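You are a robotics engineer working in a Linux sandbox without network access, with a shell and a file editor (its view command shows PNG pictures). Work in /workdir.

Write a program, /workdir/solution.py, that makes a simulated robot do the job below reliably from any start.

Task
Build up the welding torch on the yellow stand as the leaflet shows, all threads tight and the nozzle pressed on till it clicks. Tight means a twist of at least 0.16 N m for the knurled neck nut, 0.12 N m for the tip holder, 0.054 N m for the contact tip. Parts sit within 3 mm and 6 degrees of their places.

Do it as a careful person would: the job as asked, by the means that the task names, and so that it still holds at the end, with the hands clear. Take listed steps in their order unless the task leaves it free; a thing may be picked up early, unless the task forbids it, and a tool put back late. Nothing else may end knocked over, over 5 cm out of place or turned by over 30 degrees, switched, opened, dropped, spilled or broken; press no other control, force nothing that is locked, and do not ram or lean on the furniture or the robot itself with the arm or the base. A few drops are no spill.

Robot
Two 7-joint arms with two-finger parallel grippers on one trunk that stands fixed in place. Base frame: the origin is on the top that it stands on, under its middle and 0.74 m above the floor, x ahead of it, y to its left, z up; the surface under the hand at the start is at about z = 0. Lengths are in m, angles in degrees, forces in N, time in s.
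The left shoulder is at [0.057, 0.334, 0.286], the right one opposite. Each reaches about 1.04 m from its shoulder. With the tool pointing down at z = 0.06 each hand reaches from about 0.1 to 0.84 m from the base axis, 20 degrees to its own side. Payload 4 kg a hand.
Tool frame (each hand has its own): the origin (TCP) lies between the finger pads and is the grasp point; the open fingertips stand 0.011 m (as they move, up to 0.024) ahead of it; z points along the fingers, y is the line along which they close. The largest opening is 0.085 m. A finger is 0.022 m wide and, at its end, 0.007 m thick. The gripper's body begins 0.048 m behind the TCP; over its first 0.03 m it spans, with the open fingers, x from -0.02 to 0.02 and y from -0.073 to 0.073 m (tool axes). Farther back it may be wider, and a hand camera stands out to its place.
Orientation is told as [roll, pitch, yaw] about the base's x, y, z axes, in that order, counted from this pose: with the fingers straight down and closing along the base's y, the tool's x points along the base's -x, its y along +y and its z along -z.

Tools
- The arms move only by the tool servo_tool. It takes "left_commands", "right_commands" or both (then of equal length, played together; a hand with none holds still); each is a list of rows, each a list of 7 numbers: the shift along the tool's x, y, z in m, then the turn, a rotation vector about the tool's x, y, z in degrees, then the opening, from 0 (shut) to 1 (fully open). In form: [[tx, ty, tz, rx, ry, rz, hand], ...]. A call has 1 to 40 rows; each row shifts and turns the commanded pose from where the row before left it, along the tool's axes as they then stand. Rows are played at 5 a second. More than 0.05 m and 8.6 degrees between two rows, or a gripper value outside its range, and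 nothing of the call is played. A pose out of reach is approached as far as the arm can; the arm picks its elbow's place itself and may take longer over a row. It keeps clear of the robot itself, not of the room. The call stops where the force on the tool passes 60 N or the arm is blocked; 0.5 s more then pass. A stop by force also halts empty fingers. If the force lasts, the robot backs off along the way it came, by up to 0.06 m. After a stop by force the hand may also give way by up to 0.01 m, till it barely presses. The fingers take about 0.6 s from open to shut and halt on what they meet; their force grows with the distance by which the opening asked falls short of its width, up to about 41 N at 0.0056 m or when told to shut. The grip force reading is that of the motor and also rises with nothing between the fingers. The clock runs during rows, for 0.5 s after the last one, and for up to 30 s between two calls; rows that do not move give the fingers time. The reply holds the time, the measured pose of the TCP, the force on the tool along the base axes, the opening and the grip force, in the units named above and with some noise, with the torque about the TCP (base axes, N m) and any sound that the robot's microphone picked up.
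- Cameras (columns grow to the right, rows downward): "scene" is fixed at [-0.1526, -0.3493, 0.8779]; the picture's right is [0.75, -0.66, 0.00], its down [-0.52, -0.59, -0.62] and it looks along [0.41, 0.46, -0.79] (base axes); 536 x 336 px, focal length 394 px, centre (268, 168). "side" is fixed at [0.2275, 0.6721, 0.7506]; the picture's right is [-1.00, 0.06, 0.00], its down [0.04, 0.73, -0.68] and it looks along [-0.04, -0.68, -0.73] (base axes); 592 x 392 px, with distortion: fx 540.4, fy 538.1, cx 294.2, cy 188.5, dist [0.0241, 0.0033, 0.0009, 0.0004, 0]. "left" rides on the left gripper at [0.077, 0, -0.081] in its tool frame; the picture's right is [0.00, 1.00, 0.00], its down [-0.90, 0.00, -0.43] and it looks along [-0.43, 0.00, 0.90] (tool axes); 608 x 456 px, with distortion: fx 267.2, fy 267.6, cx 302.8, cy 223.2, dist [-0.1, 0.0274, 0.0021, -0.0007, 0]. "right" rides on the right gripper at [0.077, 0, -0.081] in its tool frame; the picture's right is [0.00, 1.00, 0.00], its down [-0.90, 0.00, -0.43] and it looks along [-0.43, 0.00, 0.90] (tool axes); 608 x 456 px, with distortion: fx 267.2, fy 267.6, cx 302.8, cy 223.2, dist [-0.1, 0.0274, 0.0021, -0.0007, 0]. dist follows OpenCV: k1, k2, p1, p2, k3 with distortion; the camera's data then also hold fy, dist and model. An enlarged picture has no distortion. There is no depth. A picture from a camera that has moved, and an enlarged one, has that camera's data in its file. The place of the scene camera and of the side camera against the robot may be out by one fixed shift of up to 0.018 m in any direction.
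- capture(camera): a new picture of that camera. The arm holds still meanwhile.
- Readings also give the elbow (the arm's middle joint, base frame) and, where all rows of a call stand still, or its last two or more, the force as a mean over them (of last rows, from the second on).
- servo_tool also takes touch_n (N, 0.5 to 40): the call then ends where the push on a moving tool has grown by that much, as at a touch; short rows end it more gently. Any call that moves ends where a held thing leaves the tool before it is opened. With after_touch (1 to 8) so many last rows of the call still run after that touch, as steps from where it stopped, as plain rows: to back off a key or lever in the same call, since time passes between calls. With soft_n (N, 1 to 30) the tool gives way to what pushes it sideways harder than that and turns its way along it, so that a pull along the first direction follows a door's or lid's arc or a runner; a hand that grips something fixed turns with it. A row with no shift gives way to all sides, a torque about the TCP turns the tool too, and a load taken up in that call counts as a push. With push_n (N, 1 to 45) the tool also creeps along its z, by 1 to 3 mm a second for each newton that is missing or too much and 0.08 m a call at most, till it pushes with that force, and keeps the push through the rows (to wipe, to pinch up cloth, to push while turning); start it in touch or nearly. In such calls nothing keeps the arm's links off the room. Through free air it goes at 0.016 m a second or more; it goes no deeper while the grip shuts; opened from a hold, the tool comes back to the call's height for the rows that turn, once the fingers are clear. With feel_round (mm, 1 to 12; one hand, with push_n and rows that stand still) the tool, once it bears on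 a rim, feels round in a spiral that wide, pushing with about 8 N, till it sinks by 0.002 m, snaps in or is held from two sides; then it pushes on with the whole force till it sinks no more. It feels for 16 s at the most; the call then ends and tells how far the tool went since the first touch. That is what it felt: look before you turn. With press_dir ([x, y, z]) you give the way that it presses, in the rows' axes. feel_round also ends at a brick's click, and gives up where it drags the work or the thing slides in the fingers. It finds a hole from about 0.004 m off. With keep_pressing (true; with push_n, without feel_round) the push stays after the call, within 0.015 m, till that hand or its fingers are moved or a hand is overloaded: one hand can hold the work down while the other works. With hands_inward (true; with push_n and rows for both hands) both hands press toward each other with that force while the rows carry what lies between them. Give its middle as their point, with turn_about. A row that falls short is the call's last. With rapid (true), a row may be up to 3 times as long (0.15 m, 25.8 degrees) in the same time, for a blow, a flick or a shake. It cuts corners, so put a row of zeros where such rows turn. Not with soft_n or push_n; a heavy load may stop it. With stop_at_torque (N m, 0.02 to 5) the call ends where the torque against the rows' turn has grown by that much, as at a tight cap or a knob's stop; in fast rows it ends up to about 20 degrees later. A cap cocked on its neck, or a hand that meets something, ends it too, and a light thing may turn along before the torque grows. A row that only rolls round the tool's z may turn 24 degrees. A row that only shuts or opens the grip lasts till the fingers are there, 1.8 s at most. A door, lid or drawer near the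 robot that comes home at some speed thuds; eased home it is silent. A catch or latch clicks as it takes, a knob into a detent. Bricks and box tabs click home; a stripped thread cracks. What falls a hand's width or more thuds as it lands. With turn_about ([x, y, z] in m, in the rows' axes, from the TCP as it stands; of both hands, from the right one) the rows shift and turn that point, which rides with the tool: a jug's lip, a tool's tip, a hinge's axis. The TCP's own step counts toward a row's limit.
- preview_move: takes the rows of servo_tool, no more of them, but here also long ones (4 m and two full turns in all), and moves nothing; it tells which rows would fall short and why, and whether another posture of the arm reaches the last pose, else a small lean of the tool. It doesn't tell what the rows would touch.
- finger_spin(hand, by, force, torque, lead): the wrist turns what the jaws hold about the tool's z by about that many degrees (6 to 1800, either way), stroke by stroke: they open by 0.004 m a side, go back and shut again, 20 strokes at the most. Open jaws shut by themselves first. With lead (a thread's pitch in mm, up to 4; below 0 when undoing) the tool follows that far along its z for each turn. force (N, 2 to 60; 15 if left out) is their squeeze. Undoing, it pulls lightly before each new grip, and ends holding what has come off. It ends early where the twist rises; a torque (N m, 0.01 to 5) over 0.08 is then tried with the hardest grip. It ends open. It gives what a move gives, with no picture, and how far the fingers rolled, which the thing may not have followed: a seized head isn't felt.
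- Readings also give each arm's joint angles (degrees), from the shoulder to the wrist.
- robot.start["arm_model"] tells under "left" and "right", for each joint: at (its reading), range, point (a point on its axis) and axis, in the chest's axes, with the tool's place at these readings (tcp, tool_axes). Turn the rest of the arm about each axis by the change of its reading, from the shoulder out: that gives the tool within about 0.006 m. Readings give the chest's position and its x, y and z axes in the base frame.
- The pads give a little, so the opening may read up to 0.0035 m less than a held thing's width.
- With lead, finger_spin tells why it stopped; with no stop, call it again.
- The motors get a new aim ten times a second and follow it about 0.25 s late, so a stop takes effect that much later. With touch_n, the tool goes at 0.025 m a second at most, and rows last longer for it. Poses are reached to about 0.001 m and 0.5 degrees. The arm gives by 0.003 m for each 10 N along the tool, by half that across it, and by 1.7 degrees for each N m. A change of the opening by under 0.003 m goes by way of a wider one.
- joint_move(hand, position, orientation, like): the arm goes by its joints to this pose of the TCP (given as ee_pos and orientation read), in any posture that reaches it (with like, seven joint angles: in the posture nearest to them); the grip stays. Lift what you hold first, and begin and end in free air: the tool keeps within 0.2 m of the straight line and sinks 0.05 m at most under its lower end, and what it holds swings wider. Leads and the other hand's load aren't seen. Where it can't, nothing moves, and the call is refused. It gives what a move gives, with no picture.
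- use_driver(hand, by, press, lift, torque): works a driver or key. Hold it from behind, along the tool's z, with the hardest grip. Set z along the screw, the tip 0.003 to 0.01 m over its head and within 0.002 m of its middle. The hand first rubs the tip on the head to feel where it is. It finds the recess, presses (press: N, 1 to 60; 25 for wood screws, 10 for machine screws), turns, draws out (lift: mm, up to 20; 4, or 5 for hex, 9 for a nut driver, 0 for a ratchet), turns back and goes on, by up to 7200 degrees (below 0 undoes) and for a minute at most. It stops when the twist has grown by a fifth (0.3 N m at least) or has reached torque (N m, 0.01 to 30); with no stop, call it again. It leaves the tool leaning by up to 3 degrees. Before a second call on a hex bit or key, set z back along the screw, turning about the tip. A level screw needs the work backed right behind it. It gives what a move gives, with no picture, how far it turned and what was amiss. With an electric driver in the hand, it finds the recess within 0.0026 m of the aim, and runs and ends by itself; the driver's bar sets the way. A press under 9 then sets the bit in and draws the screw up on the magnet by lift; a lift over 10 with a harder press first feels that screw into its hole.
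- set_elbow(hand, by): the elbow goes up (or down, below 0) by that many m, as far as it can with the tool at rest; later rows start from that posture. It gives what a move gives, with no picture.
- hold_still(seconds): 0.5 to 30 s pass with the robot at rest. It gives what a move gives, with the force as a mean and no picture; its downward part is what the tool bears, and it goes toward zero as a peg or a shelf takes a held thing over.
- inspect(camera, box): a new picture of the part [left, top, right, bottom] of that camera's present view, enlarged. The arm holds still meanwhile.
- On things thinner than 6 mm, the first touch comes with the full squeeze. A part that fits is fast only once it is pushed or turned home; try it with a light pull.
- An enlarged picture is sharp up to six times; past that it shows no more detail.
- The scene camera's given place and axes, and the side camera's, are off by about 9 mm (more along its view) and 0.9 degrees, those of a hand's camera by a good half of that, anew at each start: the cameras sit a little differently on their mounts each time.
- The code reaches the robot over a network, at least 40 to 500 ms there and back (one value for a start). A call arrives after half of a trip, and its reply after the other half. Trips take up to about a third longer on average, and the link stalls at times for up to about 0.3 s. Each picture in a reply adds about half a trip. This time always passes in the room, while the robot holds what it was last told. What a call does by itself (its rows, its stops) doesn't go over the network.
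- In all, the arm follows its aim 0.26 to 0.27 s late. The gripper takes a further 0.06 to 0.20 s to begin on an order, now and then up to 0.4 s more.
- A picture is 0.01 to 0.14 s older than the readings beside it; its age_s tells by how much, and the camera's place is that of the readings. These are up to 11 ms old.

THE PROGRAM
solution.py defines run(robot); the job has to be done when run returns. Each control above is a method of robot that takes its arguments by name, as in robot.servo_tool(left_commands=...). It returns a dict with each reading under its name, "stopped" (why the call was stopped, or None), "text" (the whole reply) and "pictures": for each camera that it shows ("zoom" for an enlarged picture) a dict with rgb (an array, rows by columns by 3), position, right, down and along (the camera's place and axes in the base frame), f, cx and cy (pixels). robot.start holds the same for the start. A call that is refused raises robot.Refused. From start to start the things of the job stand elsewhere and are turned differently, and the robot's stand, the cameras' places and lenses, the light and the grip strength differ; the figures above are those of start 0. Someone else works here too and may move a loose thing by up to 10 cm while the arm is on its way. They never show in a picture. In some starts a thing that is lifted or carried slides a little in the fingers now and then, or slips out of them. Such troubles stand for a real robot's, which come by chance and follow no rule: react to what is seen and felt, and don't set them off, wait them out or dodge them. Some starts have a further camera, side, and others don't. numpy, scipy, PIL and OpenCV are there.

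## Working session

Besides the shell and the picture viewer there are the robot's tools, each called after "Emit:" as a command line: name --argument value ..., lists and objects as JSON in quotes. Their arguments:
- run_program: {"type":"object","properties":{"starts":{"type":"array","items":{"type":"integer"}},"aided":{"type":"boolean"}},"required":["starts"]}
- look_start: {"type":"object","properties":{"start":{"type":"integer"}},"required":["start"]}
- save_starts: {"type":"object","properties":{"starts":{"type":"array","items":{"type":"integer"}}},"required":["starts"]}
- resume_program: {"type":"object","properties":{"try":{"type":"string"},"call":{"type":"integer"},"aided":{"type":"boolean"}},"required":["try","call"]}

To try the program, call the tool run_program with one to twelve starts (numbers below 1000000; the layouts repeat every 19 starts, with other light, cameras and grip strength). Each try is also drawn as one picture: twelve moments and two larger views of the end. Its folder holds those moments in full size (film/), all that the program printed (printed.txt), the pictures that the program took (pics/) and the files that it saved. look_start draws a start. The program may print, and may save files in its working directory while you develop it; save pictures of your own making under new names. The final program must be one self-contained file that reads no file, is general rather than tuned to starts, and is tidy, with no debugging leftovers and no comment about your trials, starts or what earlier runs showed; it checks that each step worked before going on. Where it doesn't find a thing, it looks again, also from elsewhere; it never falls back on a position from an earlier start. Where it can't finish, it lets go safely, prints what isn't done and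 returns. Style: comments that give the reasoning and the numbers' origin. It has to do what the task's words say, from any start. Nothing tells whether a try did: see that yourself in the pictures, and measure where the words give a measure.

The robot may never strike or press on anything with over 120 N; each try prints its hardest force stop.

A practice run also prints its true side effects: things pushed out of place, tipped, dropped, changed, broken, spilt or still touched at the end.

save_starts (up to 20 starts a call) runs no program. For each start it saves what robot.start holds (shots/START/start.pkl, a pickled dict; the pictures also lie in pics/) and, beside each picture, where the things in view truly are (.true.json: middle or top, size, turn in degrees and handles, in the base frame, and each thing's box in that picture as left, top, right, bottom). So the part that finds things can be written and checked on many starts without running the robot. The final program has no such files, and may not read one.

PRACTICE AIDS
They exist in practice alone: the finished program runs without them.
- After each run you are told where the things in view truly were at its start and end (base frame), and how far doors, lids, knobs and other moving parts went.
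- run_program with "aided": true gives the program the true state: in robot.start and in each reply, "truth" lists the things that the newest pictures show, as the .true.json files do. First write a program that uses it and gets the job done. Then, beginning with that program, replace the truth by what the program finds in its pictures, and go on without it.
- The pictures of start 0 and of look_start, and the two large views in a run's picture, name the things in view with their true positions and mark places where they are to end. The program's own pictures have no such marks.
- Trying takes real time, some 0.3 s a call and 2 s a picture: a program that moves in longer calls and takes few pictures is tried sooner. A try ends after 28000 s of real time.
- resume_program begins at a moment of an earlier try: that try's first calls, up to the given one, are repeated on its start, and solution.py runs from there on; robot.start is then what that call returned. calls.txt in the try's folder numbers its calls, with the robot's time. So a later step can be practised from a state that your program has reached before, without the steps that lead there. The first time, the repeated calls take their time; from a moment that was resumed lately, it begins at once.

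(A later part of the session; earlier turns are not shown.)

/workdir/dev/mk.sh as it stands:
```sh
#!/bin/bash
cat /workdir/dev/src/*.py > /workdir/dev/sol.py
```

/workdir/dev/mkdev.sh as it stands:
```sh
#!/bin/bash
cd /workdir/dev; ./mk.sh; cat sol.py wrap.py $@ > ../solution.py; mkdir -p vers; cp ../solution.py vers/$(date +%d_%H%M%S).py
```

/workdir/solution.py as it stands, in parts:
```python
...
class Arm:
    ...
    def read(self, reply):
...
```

```bash
cd /workdir/dev; cat src/60_bench* src/70_plan*
```

```text
# ---------------------------------------------------------------- finding things

BORNE_OUT = 0.55    # the merit above which a fit is believed
EXPECTED = 0.42     # the same where the part is expected; an empty place scores under 0.25
NEAR = 0.015        # how far from its known place a thing may show before it counts as moved


def slide(part):
    """How far a part can slide in the fingers and still be held."""
    return max(0.014, 0.75 * part.shape.radius)


def best_fit(views, thing, guesses, *play, key=lambda found: found.merit):
    """The best of the fits that these guesses lead to."""
    def best(poses):
        return max((fit(views, thing, pose, *play) for pose in poses), key=key)

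    found = best(guesses)
    return best(found.pose @ spin for spin in standing(180, 20)) if thing.keyed else found


def locate(views, part, expected, guesses, *play):
    """The best fit from these guesses, with a slight leaning toward the expected pose.

    In the hand's shade colours are not to be trusted, so the form alone counts.
    """
    return best_fit(views, part, guesses, *play, key=lambda found: found.form - 3 * norm(found.pose.p - expected.p))


def heights(part, pose, low, high):
    """The pose at heights from low to high above its own, close enough for a fit to bridge."""
    step = 2 * part.grain
    return [pose.moved(UP * step * k) for k in range(round(low / step), round(high / step) + 1)]


class Bench:
    """What is known of the bench and the things on it, and the looking that keeps it true."""

    def __init__(self, robot, arms):
        self.arms = arms
        self.fixed = [Camera(robot, name) for name in ("scene", "side") if name in robot.start["pictures"]]
        self.cameras = [arm.camera for arm in arms] + self.fixed
        self.stand, self.leaflet, self.block = make_stand(), make_leaflet(), make_block()
        self.parts = make_parts()
        self.outline = np.zeros((0, 2), np.float32)   # of the bench top, as far as it was seen

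    def solids(self, but=None):
        """Everything but the arms."""
        things = [self.stand, self.leaflet, self.block, *self.parts]
        return TRUNK + [thing.solid for thing in things if thing.pose and thing is not but]

    def wall(self):
        """The wall rises from the edge of the bench that the stand's side pipe points to."""
        edge = ((self.outline - self.stand.pose.p[:2]) @ self.stand.pose.R[:2, 1]).max()
        return Solid(WALL_SHAPE, self.stand.pose @ Pose((0, edge, 0)))

    def inland(self, point):
        """How far inside the bench's edges the point lies."""
        return cv2.pointPolygonTest(self.outline, point[:2].tolist(), True)

    def ground(self, points):
        """The points let down on the bench, or on the plate or the block under them."""
        points = points * (1, 1, 0)
        for thing in (self.stand, self.block):
            if thing.pose:
                points[thing.solid.distance(points + UP * MM) < 0, 2] = thing.shape.bodies[0][:, 2].max()
        return points

    def on_torch(self, height):
        return self.stand.pose.moved(UP * height)

    def torch(self):
        """The stand and the parts that are on it."""
        return [self.stand] + [part for part in self.parts if part.pose
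                               and norm((part.pose.p - self.stand.pose.p)[:2]) < 0.012]

    def screens(self, camera, thing):
        """What may hide the thing from the camera."""
        arms = [solid for arm in self.arms for solid in arm.solids]
        eye = camera.told().p
        return self.solids(but=thing) + [solid for solid in arms if solid.distance(eye) > 0.01]

    def overlook(self, camera):
        """A whole picture; the large green areas in it add to the known bench top."""
        view = camera.capture()
        green = view.coloured(GREEN) & ~view.outline(self.screens(camera, None))
        green = cv2.morphologyEx(np.uint8(green), cv2.MORPH_OPEN, np.ones((7, 7)))
        for contour in cv2.findContours(green, cv2.RETR_EXTERNAL, cv2.CHAIN_APPROX_SIMPLE)[0]:
            if cv2.contourArea(contour) > 0.03 * green.size:
                corners = np.vstack([self.outline, view.on_level(contour, 0)[:, :2]])
                self.outline = cv2.convexHull(np.float32(corners))[:, 0]
        return view

    def look(self, camera, thing, point, doubt):
        """An enlarged picture of the thing, whose middle is within doubt of the point; or None."""
        box = camera.window(point, thing.shape.radius + doubt)
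        if box is None:
            return None
        view = camera.zoom(box)
        view.screens = [solid for solid in self.screens(camera, thing) if view.outline([solid]).any()]
        return view

    def recognise(self, view, thing, point, doubt):
        """The thing's pose, if the view shows it resting within doubt of the point."""
        if view is None:
            return None
        offsets, groups = point * (1, 1, 0) + lattice(doubt, thing.grain), [thing.rests]
        if isinstance(thing, Part):
            offsets, groups = self.ground(offsets), groups + thing.falls
        guesses = [pose for poses in groups for pose in sweep([view], thing, poses, offsets)[:3]]
        slots = self.slots(point, doubt) if thing.keyed else []
        found = best_fit([view], thing, guesses, ON_THE_GROUND if view.camera.calibrated else SEEMINGLY)
        # A neck that stands at a slot stands in it, which one view can hardly tell by itself.
        for slot in slots:
            sunk = fit([view], thing, sweep([view], thing, [slot], lattice(NEAR, thing.grain))[0])
            if sunk.merit > max(BORNE_OUT, found.merit - 0.15):
                return Pose(sunk.pose.p, slot.R)
        return found.pose if found.merit > BORNE_OUT else None

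    def slots(self, point, doubt):
        """Where the neck can be in the block: either end may have the slot, 14 mm deep."""
        poses = [self.block.pose @ Pose((x, 0, 0.01)) for x in (-0.03, 0.03) if self.block.pose]
        return [pose for pose in poses if norm((pose.p - point)[:2]) < doubt + NEAR]

    def spot(self, camera, thing, point, doubt):
        """Looks for the thing near the point, and notes its pose if it is there."""
        pose = self.recognise(self.look(camera, thing, point, doubt), thing, point, doubt)
        thing.pose = pose or thing.pose
        return pose is not None

    def find(self, thing, views):
        """Looks for the thing where these whole pictures show its colour, or anything strange."""
        thing.pose, leads = None, []
        for view in views:
            view.screens = self.screens(view.camera, thing)
            known = cv2.dilate(np.uint8(view.outline(view.screens)), np.ones((5, 5))) > 0
            for mask, cost in ((view.coloured(thing.colour), 0), (~view.coloured(GREEN), 3)):
                leads += [(cost + misfit, view.camera, point, thing.shape.radius + 0.008)
                          for misfit, point in view.patches(mask & ~known, thing.shape)
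                          if cost + misfit < 5.5 and self.inland(point) > -0.02]
            if thing.keyed and self.block.pose and view.shows(self.block.pose([UP * 0.03])).all():
                leads.append((0, view.camera, self.block.pose(UP * 0.065), 0.02))
        # Near cameras come first, and none looks twice at the same place.
        leads.sort(key=lambda lead: lead[0] + 3 * norm(lead[1].told().p - lead[2]))
        tried = []
        for _, camera, point, doubt in leads:
            if len(tried) < 10 and not any(camera is c and norm(point - p) < doubt / 2 for c, p in tried):
                tried.append((camera, point))
                if self.spot(camera, thing, point, doubt):
                    return True
        return False

    def refind(self, thing, views):
        """Like find, but what is not found is still kept clear of where it was."""
        before, found = thing.pose, self.find(thing, views)
        thing.pose = thing.pose or before
        return found

    def watchers(self, thing, pose):
        """The cameras that would see the thing at that pose, the best placed first."""
        merits = {camera: camera.outlook(Solid(thing.shape, pose), self.screens(camera, thing))
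                  for camera in self.cameras}
        return sorted((camera for camera in merits if merits[camera] > 0), key=merits.get, reverse=True)

    def second_sight(self, arm, tool):
        """How well the best camera but its own would see the arm's load, with the tool there."""
        hand = [Solid(shape, tool) for shape in hand_shapes(arm.width)]
        load = Solid(arm.load.shape, tool @ arm.load.pose)
        return max((camera.outlook(load, hand + self.solids())
                    for camera in self.cameras if camera is not arm.camera), default=0)

    def close_ups(self, part, pose, doubt):
        """Enlarged pictures of a part that is off the ground, from two cameras if two see it."""
        middle = pose(part.shape.middle)
        return [self.look(camera, part, middle, doubt) for camera in self.watchers(part, pose)[:2]]

    def measure_held(self, arm, part, knocked=False):
        """Notes how the part sits between the pads now."""
        pose = arm.tool @ arm.load.pose
        if not (views := self.close_ups(part, pose, slide(part))):
            return
        # Its weight can only draw it straight down, which even one camera tells.
        pads = Pose(pose(part.shape.middle)).turned("z", heading(arm.tool.R[:, 1]) - 90)
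        guesses = heights(part, pose, -slide(part), 0.006)
        found = locate(views, part, pose, guesses, (0.3, 0.3, 5, 0.1, 0, 0), pads.R)
        if len(views) > 1:
            # A knock may also shift or pivot it; without one, that has to show clearly.
            poses = [pads.turned("y", pivot) @ pads.inv() @ pose for pivot in range(-30, 31, 3)]
            guesses = sweep(views, part, poses, lattice(slide(part), part.grain, pads.R[:, 0], UP))[:6]
            free = locate(views, part, pose, guesses + [found.pose], (3, 0.3, 3, 0.1, 8, 0), pads.R)
            if free.form > found.form + (0.02 if knocked else 0.09):
                found = free
        if found.form > EXPECTED:
            arm.load = Solid(part.shape, arm.tool.inv() @ found.pose)

    def measure_on_torch(self, part, pose):
        """Looks for the part at that pose on the torch, or caught somewhat higher."""
        if not (views := self.close_ups(part, pose, 0.03)):
            return None
        found = locate(views, part, pose, heights(part, pose, -0.008, 0.03), (1, 1, 5, 1, 1, 5))
        return found.pose if found.form > EXPECTED else None


# ---------------------------------------------------------------- planning

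# The gaps that fingers, links, wrist, camera, forearm, upper arm and load need, and those that
# leave no doubt. They grow with how loosely the place of each is known.
NEEDED = np.array([1.2, 4, 5, 5, 15, 15, 0]) * MM
WANTED = np.array([4.5, 20, 20, 20, 50, 50, 5]) * MM
ON_THE_WAY = 0.02   # added for brisk moves, which cut corners
GAPE = 0.01         # how much wider than a part the fingers open


def cheapest(trials):
    """The least cost and its trial's result. A trial is a generator that yields its costs.

    Only the trial that is cheapest so far, or nearly, is carried on, so most are hardly begun.
    """
    heap = [(0, number, trial) for number, trial in enumerate(trials)]
    while heap:
        cost, number, trial = heapq.heappop(heap)
        try:
            cost += next(trial)
            while heap and cost < heap[0][0] * 1.2:
                cost += next(trial)
        except StopIteration as end:
            return cost, end.value
        if cost < np.inf:
            heapq.heappush(heap, (cost, number, trial))
    return np.inf, None


@cache
def grips(part, band):
    """The ways to hold the part across its y axis, as costs and tool poses in its frame."""
    tip, palm, found = fingertips(band.width), Shape([PALM], spacing=6), []
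    pad = np.array([(x, 0, z) for x in (-0.011, 0.011) for z in (tip - 0.038, tip)])
    axis = np.outer(np.arange(band.low, band.high, 0.25 * MM), UP)
    # The pad may reach past the band's lower end where the part has nothing thicker.
    overhangs = (-15, -7) if band == part.band and 2 * part.shape.high[0] < band.width + MM else ()
    for lean, above, beyond in itertools.product(range(-130, 131, 10), (*overhangs, 0, 2, 5, 9, 13, 22, 32, 48),
                                                 (3.5, 7, 11, 14, 17)):
        # The pad ends so many mm above the band's lower end, and so many beyond the part's axis.
        R = FINGERS_DOWN @ turn("y", lean)
        ahead, corners = 1 if lean <= 0 else -1, pad @ R.T
        grip = Pose([ahead * (beyond * MM - (ahead * corners[:, 0]).max()), 0,
                     band.low + above * MM - corners[:, 2].min()], R)
        # The pad has to bear on a good length of the part even if the hand is 2 mm off.
        lines = grip.inv()(axis + np.array([[[-2 * MM, 0, 0]], [[2 * MM, 0, 0]]]))
        borne = np.all((lines > pad[0]) & (lines < pad[-1]) | [False, True, False], axis=2)
        length = borne.sum(axis=1).min() * 0.25 * MM
        gap = min(Solid(shape, grip).gap(Solid(part.shape), 0.02) for shape in (palm, CAMERA_SHAPE))
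        if length >= 3 * MM and gap > 0.008:
            off_centre = abs(lines[borne][:, 0].mean()) / 0.011
            found.append((0.3 + (lean / 30) ** 2 + np.log(min(band.high - band.low, 0.04) / length)
                          + 0.5 * off_centre + max(0.01 * above, -0.2 * above), grip))
    return found


class Room:
    """The room that one arm has while the other waits aside; one thing may be left out."""

    def __init__(self, arm, bench, but=None):
        other = next(each for each in bench.arms if each is not arm)
        waiting = limbs(other.shoulder, *forward(other.shoulder, other.aside), other.opening)
        self.arm, self.obstacles = arm, bench.solids(but) + waiting + [bench.wall()]
        self.lows, self.highs = np.array([(solid.low, solid.high) for solid in self.obstacles]).swapaxes(0, 1)
        self.own_base = np.array([solid is ARM_BASES[arm.name] for solid in self.obstacles])
        # Till some part is found, the hand keeps above the tallest: the neck in its block.
        self.floor = 0 if any(part.pose for part in bench.parts) else 0.125
        self.now = inverse(arm.shoulder, arm.tool)

    def posture(self, tool):
        posture = inverse(self.arm.shoulder, tool)
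        if posture is not None and np.all((posture > LOWEST) & (posture < HIGHEST)):
            return posture
        return None

    def strain(self, posture, opening, load=None, spare=0):
        """0 for an easy posture, about 1 for each limit that it comes near, infinite past one."""
        if posture is None:
            return np.inf
        slack = np.minimum(posture - LOWEST, HIGHEST - posture)
        cost = np.sum(np.clip(1 - slack / 12, 0, 1) ** 2)
        elbow, tool = forward(self.arm.shoulder, posture)
        solids = limbs(self.arm.shoulder, elbow, tool, opening)
        if load:
            solids.append(Solid(load.shape, tool @ load.pose))
        for solid, needed, wanted in zip(solids, NEEDED + spare, WANTED + spare):
            gap = min(wanted, solid.pose(solid.shape.corners)[:, 2].min() - self.floor)
            near = np.all((self.lows < solid.high + gap) & (self.highs > solid.low - gap), axis=1)
            if solid.shape is UPPER_ARM_SHAPE:
                near &= ~self.own_base
            for index in np.flatnonzero(near):
                gap = solid.gap(self.obstacles[index], gap) if gap >= needed else gap
            if gap < needed:
                return np.inf
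            cost += ((wanted - gap) / (wanted - needed)) ** 2
        return cost

    def visit(self, tool, opening, lift):
        """A trial of coming straight down to that pose from lift above it."""
        posture = self.posture(tool)
        yield np.inf if posture is None else 0.05 + norm(posture - self.now) / 600
        yield self.strain(posture, opening)
        heights = np.arange(lift, 0, -0.012)
        for height in heights:
            yield self.strain(self.posture(tool.moved(UP * height)), opening) / len(heights)
        return tool

    def stations(self, a, b, pace=1):
        """Postures from a to b, a row apart."""
        start, end = (forward(self.arm.shoulder, posture)[1] for posture in (a, b))
        count = int(max(norm(end.p - start.p) / (0.8 * BRISK), norm(b - a) / 7) / pace)
        return np.linspace(a, b, count + 2)[1:]

    def is_free(self, a, b, spare):
        return all(self.strain(posture, self.arm.opening, self.arm.load, spare) < np.inf
                   for posture in self.stations(a, b))

    def headroom(self, tool):
        """How far the arm reaches straight up from that pose."""
        heights = np.arange(0, 0.3, 0.02)
        return next((h for h in heights if self.posture(tool.moved(UP * (h + 0.02))) is None), 0.3)

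    def ladder(self, tool):
        """Ever freer postures over that pose: straight up as far as it goes, then drawn in."""
        rungs = [inverse(self.arm.shoulder, tool)]
        for height in np.arange(0.04, 0.33, 0.04):
            posture = self.posture(tool.moved(UP * height))
            if posture is None or not self.is_free(rungs[-1], posture, 0):
                break
            rungs.append(posture)
        drawn_in = np.r_[rungs[-1][0], DRAWN_IN, rungs[-1][5]]
        for posture in np.linspace(rungs[-1], drawn_in, 5)[1:]:
            if not self.is_free(rungs[-1], posture, ON_THE_WAY / 4):
                break
            rungs.append(posture)
        return rungs

    def route(self, tool):
        """The poses on the way to that one: up one ladder, across by the joints, down another."""
        up, down = self.ladder(self.arm.tool), self.ladder(tool)
        for spare, pace in ((ON_THE_WAY, 1), (ON_THE_WAY / 3, 0.5), (0, 0.3)):
            starts, ends = ([k for k, rung in enumerate(rungs) if self.is_free(rung, rung, spare)]
                            for rungs in (up, down))
            for i, j in sorted(itertools.product(starts, ends), key=sum):
                if self.is_free(up[i], down[j], spare):
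                    # Each corner is named twice, for a pause that keeps it from being cut.
                    corners = up[:i + 1] + [up[i], down[j]] + down[j::-1]
                    return [forward(self.arm.shoulder, posture)[1] for a, b in itertools.pairwise(corners)
                            for posture in self.stations(a, b, pace)]
        raise Trouble(f"there is no free way for the {self.arm.name} arm")

    def viewpoint(self, point, distance, bearing, slant):
        """A pose whose camera looks at the point, from about that bearing and slant; or None."""
        def trial(turned, slanted):
            yield 0.1 + (abs(turned) + abs(slanted)) / 60
            R = turn("z", bearing + turned) @ FINGERS_DOWN @ turn("y", slope(SIGHT.axis) - slant - slanted)
            tool = Pose(point - R @ SIGHT(UP * distance), R)
            yield self.strain(self.posture(tool), self.arm.opening, spare=ON_THE_WAY)
            return tool

        return cheapest(itertools.starmap(trial, itertools.product(range(-30, 31, 15), range(-30, 31, 10))))[1]


def clearance(part):
    """How far over its place on the ground a part, or the hand that comes for it, is clear."""
    return part.shape.high[2] + 0.025


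# Ways to take a part, for ever tighter spots: the step between the rolls that are tried, the gape,
# and the angles at which the fingers may come askew (closing, they set a loose part straight).
MANNERS = [(15, GAPE, (0,)), (5, GAPE / 2, (0,)), (7.5, GAPE / 2, (-12, 12, -24, 24, -36, 36))]


def plan_pick(rooms, part, places, shunned):
    """Arm, tool pose, opening and place, to take the part to the first possible place; or None."""
    level, waist = heading(part.pose.R[2].round(3)), Pose(part.waist)   # so rolled, the fingers close level

    @cache
    def putting(room, place, grip, roll):
        return cheapest(room.visit(pose.turned("z", roll) @ grip, part.band.width + GAPE, place.lift)
                        for pose in place.poses)[0]

    @cache
    def frame(roll, skew):
        return part.pose.turned("z", roll) @ waist.turned("x", skew) @ waist.inv()

    def reaching(room, tool, opening):
        # A grip within 30 degrees of one that went wrong costs extra.
        yield 0.01 + 3 * sum(np.sum(tool.R * R) > 2.73 for arm, R in shunned if arm is room.arm)
        yield from room.visit(tool, opening, clearance(part))
        return room.arm, tool, opening

    @cache
    def taking(room, grip, rolls, gape, skew):
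        opening = part.band.width + gape + 0.016 * math.radians(abs(skew))
        return cheapest(reaching(room, frame(roll, skew) @ grip, opening)
                        for roll in rolls if frame(roll, skew).R[2] @ grip.axis < 0.01)

    def trial(room, place, cost, grip, rolls, gape, skew):
        yield cost + abs(skew) / 3
        cost, choice = taking(room, grip, rolls, gape, skew)
        yield cost
        yield putting(room, place, grip, rolls[0] if part.keyed else 0)
        return (*choice, place)

    for (step, gape, skews), place in itertools.product(MANNERS[:2] if part.keyed else MANNERS, places):
        # The roll at which it is taken matters for the putting only if the part is keyed.
        rolls = tuple(level + np.arange(0, 360, step))
        options = itertools.product(rooms, grips(part, part.band), zip(rolls) if part.keyed else [rolls], skews)
        if choice := cheapest(trial(room, place, *grip, some, gape, skew) for room, grip, some, skew in options)[1]:
            return choice
    return None


def plan_roll(rooms, part, stroke):
    """Arm and tool poses for shut fingers to roll a lying part toward more room; or None."""
    waist = part.pose(part.waist)
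    top = waist + UP * (part.band.width / 2 + 2 * MM)

    def trial(room, side, flip, lean):
        way = unit(np.cross(part.pose.axis, UP)) * side * stroke
        moved = Solid(part.shape, part.pose.moved(way / 2))
        gain = sum(solid.gap(moved, 0.05) - solid.gap(part.solid, 0.05) for solid in room.obstacles)
        yield 0.1 + (lean / 30) ** 2 + (10 if gain < 0 else 0) + way @ unit(waist - room.arm.shoulder)
        R = turn("z", heading(way) + flip) @ turn("x", lean) @ FINGERS_DOWN
        # The lowest edge of the fingertips is level, and runs along the way.
        edge = min((R @ (0, y, fingertips(0)) for y in (0, -0.007, 0.007)), key=lambda p: round(p[2], 4))
        tools = [Pose(top - edge, R), Pose(top - edge + way, R)]
        for tool in tools:
            yield from room.visit(tool, 0, clearance(part))
        return room.arm, *tools

    return cheapest(itertools.starmap(trial, itertools.product(rooms, (1, -1), (0, 180), range(-50, 51, 10))))[1]


def plan_shift(rooms, block, way):
    """Arm and tool pose to hold the block across, and to move it by that way; or None."""
    width, moved = 2 * block.shape.high[1], Solid(block.shape, block.pose.moved(way))

    def trial(room, along, flip, lean):
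        yield 0.1 + (lean / 30) ** 2 + abs(along) / 0.04
        yield 0 if all(solid.gap(moved, 0.01) > 0.005 for solid in room.obstacles) else np.inf
        tips = block.pose @ Pose((along, 0, 0.01), turn("z", flip) @ FINGERS_DOWN @ turn("y", lean))
        tool = tips @ Pose(-UP * fingertips(width))
        for each in (tool, tool.moved(way)):
            yield from room.visit(each, width + GAPE, clearance(block))
        return room.arm, tool

    options = itertools.product(rooms, np.linspace(-0.04, 0.04, 5), (0, 180), range(-40, 41, 10))
    return cheapest(itertools.starmap(trial, options))[1]


def plan_strokes(rooms, part, lift):
    """The arm, the tool pose at which a stroke begins, and the arc that it can turn clockwise."""
    band = part.flats or part.band
    opening = band.width + GAPE
    stride = 4 if part.flats else 1   # strokes go in steps of 15 degrees, or from flat to flat

    def trial(room, cost, grip):
        yield cost + 1
        tools = [part.pose.turned("z", 30 - 15 * step) @ grip for step in range(24)]
        postures = [room.posture(tool) for tool in tools] * 2
        strains = [room.strain(posture, opening) for posture in postures[:24]] * 2

        def stroke(first, steps):
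            span = slice(first, first + steps + 1)
            yield 20 / steps - 0.9 + max(strains[span])
            # Where a joint has to turn much faster than the tool, the elbow swings aside.
            yield np.inf if np.abs(np.diff(postures[span], axis=0)).max() > 24 else 0
            yield from (0 if each < np.inf else each for each in room.visit(tools[first], opening, lift))
            return room.arm, tools[first], 15 * steps

        cost, choice = cheapest(itertools.starmap(stroke, itertools.product(
            range(0, 24, stride), range(8 if part.flats else 3, 21, stride))))
        yield cost
        return choice

    return cheapest(trial(room, *grip) for room in rooms for grip in grips(part, band))[1]
```

```bash
cd /workdir/dev; head -330 src/80_job*
```

```text
# ---------------------------------------------------------------- the job

ATTEMPTS = 10       # for each part
ALOFT = 0.38        # a move by the joints may sink 0.05 m, and the leaflet is 0.265 m high
TORQUE_NOISE = 0.02  # the scatter of a single reading, which the robot does not average


def pecks(part, count):
    """Offsets (shift, turn) at which to try a part that catches, the likeliest first.

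    The fits forgive about 1 mm and the neck's plug 2 degrees; the aim errs by 0.7 mm and 4 degrees.
    """
    shifts = np.vstack([[0, 0, 0], ring(1.0, 0, 6), ring(1.9, 0, 10)]) * MM
    offsets = itertools.product(shifts, range(-12, 13, 3) if part.keyed else [0])
    return sorted(offsets, key=lambda each: (norm(each[0]) / (0.5 * MM)) ** 2 + (each[1] / 5) ** 2)[:count]


def feel_down(arm, part, goal, offsets):
    """Lowers the part by touch; where it catches, it is lifted and tried at the next offset."""
    def tool_for(pose, height):
        return pose.moved(UP * (height - pose.p[2])) @ arm.load.pose.inv()

    def around(pose):
        return [pose.moved(shift).turned("z", spin) for shift, spin in offsets]

    def peck(aim, height):
        """The height of the foot at the touch; far too low if it has gone down beside the torch."""
        above = tool_for(aim, height + 2.5 * MM)
        arm.follow([arm.tool.moved(UP * (above.p[2] - arm.tool.p[2])), above], FEELING)
        arm.follow([tool_for(aim, part.rest - 7 * MM)], FEELING, touch_n=2.5)
        return arm.tool(arm.load.pose.p)[2]

    foot, aims = part.rim + 3 * MM, around(goal)
    if arm.follow([tool_for(goal, foot + 5 * MM)], WARY, touch_n=3):
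        return False
    if part.slack < 2 * MM:
        # No picture tells so small a drop, so the rim is felt first, 3 mm beside the hole.
        error, foot = peck(goal.moved(arm.tool.R[:, 1] * 3 * MM), foot) - part.rim, part.rim
        if abs(error) > 3 * MM:
            return False
        arm.load = Solid(part.shape, arm.load.pose @ Pose(-UP * error))
    while aims:
        aim, caught = aims.pop(0), foot
        foot = peck(aim, caught)
        if foot < part.rest + part.slack:
            return foot > part.rest - 4 * MM
        if foot < caught - 5 * MM:   # past one narrow place, and caught at the next
            aims = around(aim)[1:]
    return False


def is_tight(twists, torque):
    """Whether the last three or more readings exceed the torque by more than noise explains."""
    excess = np.minimum((np.array(twists[::-1]) - torque) / TORQUE_NOISE, 3)   # no one spike decides
    return any(excess[:count].sum() > 3 * count ** 0.5 for count in range(3, len(twists) + 1))


@dataclass(eq=False)
class Place:
    """Where a part can be put."""

    poses: list     # those that it may have there
    lift: float     # from how far above it comes straight down
    slack: float    # how far short of it the part may be let go


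class Job:
    def __init__(self, robot):
        self.robot = robot
        self.arms = [Arm(robot, "left"), Arm(robot, "right")]
        self.bench = Bench(robot, self.arms)
        self.undone = list(self.bench.parts)
        # The arms and tool axes with which the present part was last tried, and went wrong.
        self.tried, self.shunned = [], []
        self.handled, self.block_shifted = self.undone[0], False

    def build(self):
        for last in (False, False, True):
            try:
                self.survey()
                break
            except Trouble as trouble:
                if last:
                    raise
                print(f"Looking round once more: {trouble}.")
        for part in self.bench.parts:
            self.mount(part)
            self.undone.remove(part)
            print(f"The {part.name} is on.")

    # ------------------------------------------------------------ getting about

    def rooms(self, but=None):
        return [Room(arm, self.bench, but) for arm in self.arms]

    def draw_in(self, arm, posture):
        if arm.tool.p[2] < ALOFT - 0.01:
            route = Room(arm, self.bench).route(forward(arm.shoulder, posture)[1])
            arm.follow(itertools.takewhile(lambda tool: tool.p[2] < ALOFT + BRISK, route))
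        if not arm.is_in(posture):
            arm.assume(posture)
        if arm.opening < WIDEST and not arm.load:   # open fingers hide the least from the camera
            arm.set_fingers(WIDEST)

    def park(self, but=None):
        for arm in self.arms:
            if arm is not but:
                self.draw_in(arm, arm.aside)

    def overlook(self):
        """Whole pictures from all cameras, with the arms at their lookouts."""
        for arm in sorted(self.arms, key=lambda arm: arm.is_in(arm.aside)):
            self.draw_in(arm, arm.lookout)
        return [self.bench.overlook(camera) for camera in self.bench.cameras]

    def travel(self, arm, tool):
        if arm.is_at(tool, 0.02, 20):
            arm.go([tool], WARY)
            return
        self.park(but=arm)
        arm.mind_elbow()
        arm.go(Room(arm, self.bench).route(tool))

    # ------------------------------------------------------------ looking

    def survey(self):
        bench = self.bench
        for camera in bench.cameras:
            camera.mount, camera.calibrated = Pose(), False
        for arm in self.arms:
            inward = unit((arm.shoulder - arm.tool.p) * (1, 1, 0))
            arm.follow([arm.tool.moved((UP + inward) * max(0.0, ALOFT - arm.tool.p[2]))])
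        for azimuth in (8, 25):
            for arm in self.arms:
                arm.lookout[0] = azimuth * arm.side
            views = self.overlook()
            if bench.find(bench.leaflet, views) and bench.find(bench.stand, views):
                break
        else:
            raise Trouble("the stand and the leaflet are not both to be seen")
        for thing in (bench.stand, bench.leaflet):
            thing.pose = thing.pose.upright(0)
        # Only its side pipe tells the stand's back, which is toward the leaflet, from its front.
        if bench.stand.pose.inv()(bench.leaflet.middle)[1] < 0:
            bench.stand.pose = bench.stand.pose.turned("z", 180)
        for arm in self.arms:
            outward = np.r_[-60 * arm.side, DRAWN_IN, 0]
            if Room(arm, bench).is_free(arm.lookout, outward, ON_THE_WAY):
                arm.aside = outward
        self.calibrate()
        views = self.overlook()
        bench.refind(bench.leaflet, views)
        # Large things come first, so that no piece of one is taken for a small one.
        loose = sorted([bench.block, *bench.parts], key=lambda thing: -np.ptp(thing.shape.box, 0).prod())
        for thing in loose:
            bench.find(thing, views)
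        for thing in loose:
            if not thing.pose:
                self.search(thing, bench.stand.pose.p)

    def calibrate(self):
        """Fits the stand's place and the cameras' mounts to pictures from all round it."""
        bench, stand = self.bench, self.bench.stand

        def sightings(camera):
            if view := bench.look(camera, stand, stand.middle, 0.015):
                guess = sweep([view], stand, [stand.pose], lattice(0.06, stand.grain))[0]
                found = fit([view], stand, fit([view], stand, guess, SEEMINGLY).pose, SEEMINGLY)
                if found.merit > BORNE_OUT:
                    return found.seen
            return []

        seen = sightings(self.arms[0].camera) + sightings(self.arms[1].camera)
        for arm in self.arms:
            room = Room(arm, bench)
            tools = [room.viewpoint(stand.middle, distance, bearing, slant) for distance, bearing, slant
                     in ((0.24, 0, 20), (0.28, 90, 45), (0.24, 180, 20), (0.28, 270, 45))]
            for tool in sorted(filter(None, tools), key=lambda tool: room.posture(tool)[5]):
                self.travel(arm, tool)
                seen += sightings(arm.camera)
            self.park()
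        if len(seen) < 4:
            raise Trouble("the stand does not show well from close by")
        stand.pose, miss = reconcile(seen, stand.pose, ON_THE_GROUND)
        if miss > MM:
            raise Trouble("the pictures of the stand do not agree")
        for camera in bench.fixed:
            if seen := sightings(camera):
                reconcile(seen, stand.pose, np.zeros(6))
        bench.cameras = [camera for camera in bench.cameras if camera.calibrated]

    def search(self, thing, lost_at):
        """Looks for the thing from ever more places, beginning near where it was lost."""
        bench = self.bench
        for views in self.prospects(lost_at):
            if thing is not bench.block and len(views) > 1:
                bench.refind(bench.block, views)
            if bench.find(thing, views):
                return True
            # On the stand or the block, a part is masked out with them.
            for cover, view in itertools.product((bench.stand, bench.block), views[:2]):
                if (isinstance(thing, Part) and cover.pose and view.camera in bench.watchers(cover, cover.pose)
                        and bench.spot(view.camera, thing, cover.pose(UP * 0.02), 0.08)):
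                    return True
        return False

    def prospects(self, near):
        """Whole pictures: from the lookouts, then from all over the bench."""
        bench = self.bench
        yield self.overlook()
        points = [point for point in near * (1, 1, 0) + lattice(0.9, 0.3) if bench.inland(point) > 0]
        for point in sorted(points, key=lambda point: norm(point - near)):
            for arm in self.arms:
                tool = Room(arm, bench).viewpoint(point, 0.45, heading(arm.shoulder - point), 10)
                if tool:
                    self.travel(arm, tool)
                    yield [bench.overlook(arm.camera)]

    def look_round(self, arm, part):
        """Measures the part's neighbours, then the part; tells if that was seen in its place."""
        bench = self.bench
        for thing in (bench.block, *self.undone):
            if (thing.pose and thing is not part and thing.solid.distance(part.middle) < 0.1
                    and arm.camera in bench.watchers(thing, thing.pose)
                    and not bench.spot(arm.camera, thing, thing.middle, NEAR)):
                bench.refind(thing, [bench.overlook(arm.camera)])
        return bench.spot(arm.camera, part, part.middle, NEAR)

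    def look_again(self, part):
        """Finds the part anew, first from above its place; tells if it was still about there."""
        middle = part.middle
        for arm in sorted(self.arms, key=lambda arm: arm.is_in(arm.aside)):
            if tool := Room(arm, self.bench).viewpoint(middle, 0.28, heading(arm.shoulder - middle), 10):
                self.travel(arm, tool)
                if self.look_round(arm, part) or self.bench.refind(part, [self.bench.overlook(arm.camera)]):
                    break
        else:
            if not self.search(part, middle):
                raise Trouble("it is nowhere to be seen")
        return norm(part.middle - middle) < NEAR

    # ------------------------------------------------------------ taking and putting

    def mount(self, part):
        """Brings the part to the torch and makes it fast; after a mishap it begins again."""
        self.shunned, lost_at, mishap = [], self.bench.stand.pose.p, False
        for _ in range(ATTEMPTS):
            try:
                if mishap:
                    self.take_stock(part)
                    mishap = False
                if not (part.pose or self.search(part, lost_at)):
                    break
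                if not self.is_on(part):
                    self.move(part, self.torch_place(part))
                if self.is_on(part):
                    self.fasten(part)
                    return
            except (Trouble, self.robot.Refused) as trouble:
                print(f"The {part.name}: {trouble}.")
                self.tried, self.shunned, mishap = [], self.shunned + self.tried, True
                lost_at = min((arm.tool.p for arm in self.arms), key=lambda p: p[2])
        else:
            raise Trouble(f"the {part.name} will not go on")
        raise Trouble(f"the {part.name} is nowhere to be seen")

    def take_stock(self, part):
        """Sees what a mishap has left on the torch, and puts back a loose part that came off."""
        self.let_go()
        self.find_on_torch(part)
        for under, over in itertools.pairwise(self.bench.parts):
            if over is part and not under.pitch and part not in self.bench.torch():
                self.find_on_torch(under)
                if not self.is_on(under):
                    self.mount(under)

    def torch_place(self, part):
        top = max(thing.solid.high[2] for thing in self.bench.torch() if thing is not part)
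        poses = [self.bench.on_torch(part.rest).turned("z", yaw)
                 for yaw in range(0, 360, 180 if part.keyed else 15)]
        return Place(poses, top - part.rest + 0.014 + slide(part), part.slack)

    def bench_place(self, part, tilt):
        """Free spots in easy reach, where the part can stand or lie while the grip is changed."""
        solids = self.bench.solids(but=part)

        def freedom(point):
            room = min(self.bench.inland(point), *(solid.distance(point + UP * 0.005) for solid in solids))
            return min(room, 0.12) - 0.1 * norm(point - (0.45, 0, 0))

        spots = sorted(lattice(0.35, 0.07) + (0.45, 0, 0), key=freedom)[-3:]
        rests = [rest.turned("z", roll) for rest in tipped(part.shape, tilt)[::3] for roll in (0, 180)]
        return Place([rest.moved(spot) for spot in spots for rest in rests], clearance(part), 0.01)

    def is_on(self, part):
        return (part in self.bench.torch() and slope(part.pose.axis) < 6
                and part.seat - 0.004 < part.pose.p[2] < part.rest + 0.003)

    def find_on_torch(self, part):
        """A part that left the fingers over the torch may well have stayed on it, or on its rim."""
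        bench = self.bench
        was_there = part in bench.torch()
        if was_there or not part.pose:
            pose = part.pose if was_there else bench.on_torch(part.rest)
            part.pose = bench.measure_on_torch(part, pose)
            if not part.pose:
                self.park()
                part.pose = bench.measure_on_torch(part, pose) or bench.measure_on_torch(part, bench.on_torch(part.rim))

    def move(self, part, *torch):
        """Takes the part to the torch or else to a free spot, from where another grip may do."""
        places = [*torch, self.bench_place(part, 0), self.bench_place(part, part.tilts[0])]
        arm, tool, opening, place = self.approach(part, places)
        self.take(arm, part, tool, opening)
        if place in torch:
            self.set_on(arm, part, place)
        else:
            self.set_down(arm, part, [place])

    def approach(self, part, places):
        """Brings a hand over the part, for a grip that suits the first possible of the places."""
        sure = part in self.bench.torch()
        for _ in range(5):
            if choice := plan_pick(self.rooms(), part, places, self.shunned):
                arm, tool, opening, place = choice
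                self.tried, grip = [(arm, tool.R)], part.pose.inv() @ tool
                self.travel(arm, tool.moved(UP * clearance(part)))
                # A last look from there, since somebody may have moved it meanwhile.
                if part not in self.bench.torch() and self.look_round(arm, part):
```

```bash
cd /workdir/dev; tail -n +331 src/80_job*
```

```text
                    if tool := self.same_grip(arm, part, grip, opening):
                        return arm, tool, opening, place
                    continue
                if sure:
                    return choice
            elif sure and not (self.clear_round(part) or self.shift_block(part) or self.roll_out(part)):
                raise Trouble("no hand can get at it")
            sure = self.look_again(part)
        raise Trouble("it does not stay where it was seen")

    def clear_round(self, part):
        """Puts one of the waiting parts farther off, if it is near enough to hinder the hand."""
        gaps = {other: other.solid.distance(part.middle) for other in self.undone if other.pose}
        for other in sorted(gaps, key=gaps.get):
            if (other is not part and gaps[other] < 0.08
                    and plan_pick(self.rooms(), other, [self.bench_place(other, 0)], [])):
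                self.move(other)
                return True
        return False

    def shift_block(self, part):
        """Moves the block 3 cm away from a part that is against it; once only, as 5 cm is the limit."""
        block = self.bench.block
        if self.block_shifted or not block.pose or block.solid.gap(part.solid, 0.03) > 0.02:
            return False
        way, opening = unit((block.middle - part.middle) * (1, 1, 0)) * 0.03, 2 * block.shape.high[1] + GAPE
        if not (choice := plan_shift(self.rooms(but=block), block, way)):
            return False
        arm, tool = choice
        self.travel(arm, tool.moved(UP * clearance(block)))
        arm.go([tool], WARY, opening, touch_n=4)
        arm.set_fingers(0)
        self.block_shifted, block.pose = True, block.pose.moved(way)
        arm.follow([tool.moved(UP * 2 * MM), tool.moved(way + UP * 2 * MM), tool.moved(way)], FEELING)
        arm.set_fingers(opening)
        arm.rise(clearance(block))
        return True

    def roll_out(self, part):
        """Rolls a part that lies against something away from it, under the shut fingertips.

        It goes half as far as they do, so it stays under their 22 mm for a stroke of 18 mm.
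        """
        choice = 45 < slope(part.pose.axis) < 135 and plan_roll(self.rooms(but=part), part, 0.018)
        if not choice:
            return False
        arm, start, end = choice
        self.travel(arm, start.moved(UP * clearance(part)))
        arm.go([start.moved(UP * 5 * MM)], WARY, opening=0, touch_n=4)
        arm.follow([start.moved(-UP * 6 * MM)], FEELING, touch_n=2.5)
        pressed = arm.tool.moved(-UP * 1.5 * MM)
        arm.follow([pressed, pressed.moved(end.p - start.p)], FEELING)
        arm.rise(clearance(part))
        arm.set_fingers(WIDEST)
        return True

    def same_grip(self, arm, part, grip, opening):
        """The tool's pose for that grip, if the hand is still over it and has a free way down."""
        alike = range(0, 360, 180 if part.keyed else 1)
        tool = max((part.pose.turned("z", roll) @ grip for roll in alike),
                   key=lambda each: np.sum(each.R * arm.tool.R))
        if arm.is_at(tool.moved(UP * clearance(part)), 0.02, 30):
            return cheapest([Room(arm, self.bench).visit(tool, opening, clearance(part))])[1]
        return None

    def take(self, arm, part, tool, opening):
        self.handled = part
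        arm.go([tool.moved(UP * clearance(part)), tool.moved(UP * 3 * MM)], WARY, opening, touch_n=4)
        arm.go([tool], FEELING, touch_n=4)
        arm.set_fingers(0)
        if not arm.holds(part.band):
            raise Trouble(f"the fingers closed to {arm.width / MM:.0f} mm, which is not its width")
        # Closing has laid it along the pads, midway between them.
        held = arm.tool.inv() @ part.pose
        R = rotation(np.cross(held.axis, unit(held.axis * (1, 0, 1)))) @ held.R
        arm.load = Solid(part.shape, Pose(held(part.waist) * (1, 0, 1) - R @ part.waist, R))
        lift = self.torch_place(part).lift if part in self.bench.torch() else clearance(part)
        part.pose, part.wound = None, 0
        arm.rise(lift)
        if not arm.holds(part.band):   # it has slid to a thinner stretch, and hangs that much lower
            self.bench.measure_held(arm, part)

    def carry(self, arm, part, place):
        """Carries the part to above the place; gives the pose that it will have there, or None."""
        def trial(tool):
            yield from room.visit(tool, part.band.width + GAPE, place.lift)
            yield 2 * max(0, 0.8 - self.bench.second_sight(arm, tool.moved(UP * place.lift)))
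            return tool

        room, grip = Room(arm, self.bench), arm.load.pose.inv()
        roll = 0 if part.keyed else 90 - heading(grip.R[:, 1])
        for short in (0, place.slack):
            tools = [(pose.turned("z", roll) @ grip).moved(UP * short) for pose in place.poses]
            if tool := cheapest(map(trial, tools))[1]:
                self.travel(arm, tool.moved(UP * place.lift))
                return (tool @ arm.load.pose).moved(-UP * short)
        return None

    def aim(self, arm, part, place, knocked=False):
        """Carries the part there and measures it in the fingers, in which it may have slid."""
        goal = self.carry(arm, part, place)
        for _ in range(3):
            if goal:
                measured_at = arm.tool
                self.bench.measure_held(arm, part, knocked)
                goal = self.carry(arm, part, place)
                if arm.is_at(measured_at):
                    break
        return goal

    def release(self, arm, part, lift):
        part.pose, arm.load = arm.tool @ arm.load.pose, None
        arm.set_fingers(part.band.width + GAPE)
        arm.rise(lift)

    def set_down(self, arm, part, places):
        for place in places:
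            if goal := self.aim(arm, part, place):
                tool = goal @ arm.load.pose.inv()
                if not arm.follow([tool.moved(UP * place.slack)], WARY, touch_n=4):
                    arm.follow([tool.moved(-UP * 3 * MM)], FEELING, touch_n=2.5)
                self.release(arm, part, place.lift)
                return
        raise Trouble(f"there is no place to set the {part.name} down")

    def set_on(self, arm, part, torch):
        for count, knocked in ((10, False), (17, True)):
            goal = self.aim(arm, part, torch, knocked)
            if not goal:
                raise Trouble("it has slid too far in the fingers")
            start = arm.tool
            if feel_down(arm, part, goal, pecks(part, count)):
                if part.snaps:   # over the first ridge, which takes about 8 N and then holds it straight
                    arm.follow([arm.tool.moved(-UP * 0.008)], FEELING, touch_n=9)
                self.release(arm, part, torch.lift)
                self.find_on_torch(part)
                if not self.is_on(part):
                    raise Trouble("it did not stay in its place")
                return
            # Back to the axis before going up, so as to drag nothing along.
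            arm.follow([start.moved(UP * (arm.tool.p[2] + 2 * MM - start.p[2])), start], WARY)
        raise Trouble("it catches on its way down")

    def let_go(self):
        """Gets the hands empty and clear, wherever a mishap has left them."""
        part = self.handled
        for arm in self.arms:
            if not arm.load and arm.opening == 0:
                arm.set_fingers(max(arm.width, part.band.width) + GAPE)
            if arm.tool.p[2] < 0.3:
                arm.rise(min(Room(arm, self.bench).headroom(arm.tool), 0.3 - arm.tool.p[2]))
            if arm.load:
                tilts = (0, *part.tilts, slope((arm.tool @ arm.load.pose).axis))
                self.set_down(arm, part, [self.bench_place(part, tilt) for tilt in tilts])

    # ------------------------------------------------------------ making fast

    def fasten(self, part):
        """Screws or presses the part home, and checks in pictures that it has got there."""
        if part.pitch or part.snaps:
            part.pose = Pose(self.bench.stand.pose.p, part.pose.R).upright(min(part.pose.p[2], part.rest))
            if part.pitch:
                self.screw(part)
            else:
                self.press(part)
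            self.find_on_torch(part)
        if not self.is_on(part) or part.pose.p[2] > part.seat + 2.5 * MM:
            raise Trouble("it is not down on its seat")

    def screw(self, part):
        """Turns the part clockwise, stroke by stroke, till the wrist reads the twist asked for."""
        def height(wound):
            return max(part.rest - wound * part.pitch / 360, part.seat)

        def tools(angles, holding):
            """The tool's poses at those angles along the arc; holding, it follows the thread."""
            return [start.upright(height(part.wound + holding * (a - along))).turned("z", -a) @ grip
                    for a in angles]

        start = part.pose = part.pose.upright(height(part.wound))
        band, lift = part.flats or part.band, self.torch_place(part).lift + part.shape.high[2]
        choice = plan_strokes(self.rooms(), part, lift)
        if not choice:
            raise Trouble("no hand has room to turn it")
        arm, first, arc = choice
        grip, along, twists = start.inv() @ first, 0, []
        self.travel(arm, first.moved(UP * lift))
        arm.go([first.moved(UP * 3 * MM)], WARY, band.width + GAPE, touch_n=4)
        while not is_tight(twists, part.torque):
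            if part.wound > part.thread + 1500:
                part.wound = part.thread
                raise Trouble("it turns without coming tight")
            if along > arc - 4:
                back = (along + 5) % 60 - 5 if part.flats else 0
                arm.go(tools(np.r_[along:back:-8, back], False), opening=band.width + GAPE)
                along = back
            if arm.opening:
                arm.mind_elbow()
                arm.go(tools([along], False))
                arm.set_fingers(0)
            if not arm.holds(band):
                raise Trouble("it is no longer between the fingers")
            if twists:
                # Something resists: on by small steps, with a reading at rest after each.
                enough = twists[-1] > part.torque + 3 * TORQUE_NOISE
                stopped = arm.follow([] if enough else tools([along + 3], True))
            else:
                # The seat is hard and a stop comes late, so the last third of a turn is slow.
                brisk = min(arc - along, part.thread - 120 - part.wound)
                span, pace = (brisk, 8) if brisk > 8 else (min(arc - along, 95), 2.5)
                angles = along + np.linspace(0, span, math.ceil(span / pace) + 1)[1:]
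                stopped = arm.follow(tools(angles, True), stop_at_torque=0.1)
            gain = (heading(first.R[:, 1]) - heading(arm.tool.R[:, 1]) - along + 20) % 360 - 20
            part.wound, along = part.wound + gain, along + gain
            part.pose = start.upright(height(part.wound)).turned("z", -along)
            twists.append(arm.twist(start.p))
            # A stop eases the hand, so five steps follow it before the thread counts as free.
            if not stopped and len(twists) not in range(2, 6) and np.mean(twists[-3:]) < 2 * TORQUE_NOISE:
                twists = []
        print(f"The {part.name} holds a twist of {np.mean(twists[-3:]):.2f} N m.")
        arm.go(tools(np.r_[along:0:-8, 0], False), opening=band.width + GAPE)
        arm.rise(lift)

    def press(self, part):
        """Presses on the part's rim with the fingertips; it clicks home at about 15 N."""
        opening, lift = 0.01, 0.03
        top = part.pose.moved(UP * (part.shape.high[2] + fingertips(opening) + 0.006))

        def trial(room, yaw):
            tool = yield from room.visit(top.turned("z", yaw) @ Pose(R=FINGERS_DOWN), opening, lift)
            return room.arm, tool

        choice = cheapest(trial(room, yaw) for room in self.rooms() for yaw in range(0, 360, 15))[1]
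        if not choice:
            raise Trouble("no hand has room to press it")
        arm, tool = choice
        self.travel(arm, tool.moved(UP * lift))
        arm.go([tool], WARY, opening=opening, touch_n=4)
        arm.follow([tool.moved(-UP * 0.04)], FEELING, touch_n=28)
        clicked = "snap" in arm.heard
        arm.rise(lift + 0.02)
        arm.set_fingers(WIDEST)
        if not clicked and part.pose.p[2] > part.seat + 1.5 * MM:
            raise Trouble("it did not click")


def run(robot):
    job = Job(robot)
    try:
        job.build()
        print("The torch is built up.")
    except (Trouble, robot.Refused) as trouble:
        print(f"Giving up: {trouble}. Not done:", ", ".join(part.name for part in job.undone))
    if job.bench.stand.pose:   # till that is found, the arms stay drawn in
        try:
            if job.undone:
                job.let_go()
            job.park()
        except (Trouble, robot.Refused) as trouble:
            print(f"The hands are not clear: {trouble}.")
```

```bash
cd /workdir/dev; ./mkdev.sh; python -c "import ast;ast.parse(open('../solution.py').read())"; ls .. | head -30
```

```text
dev
pics
runs
shots
solution.py
start0
```

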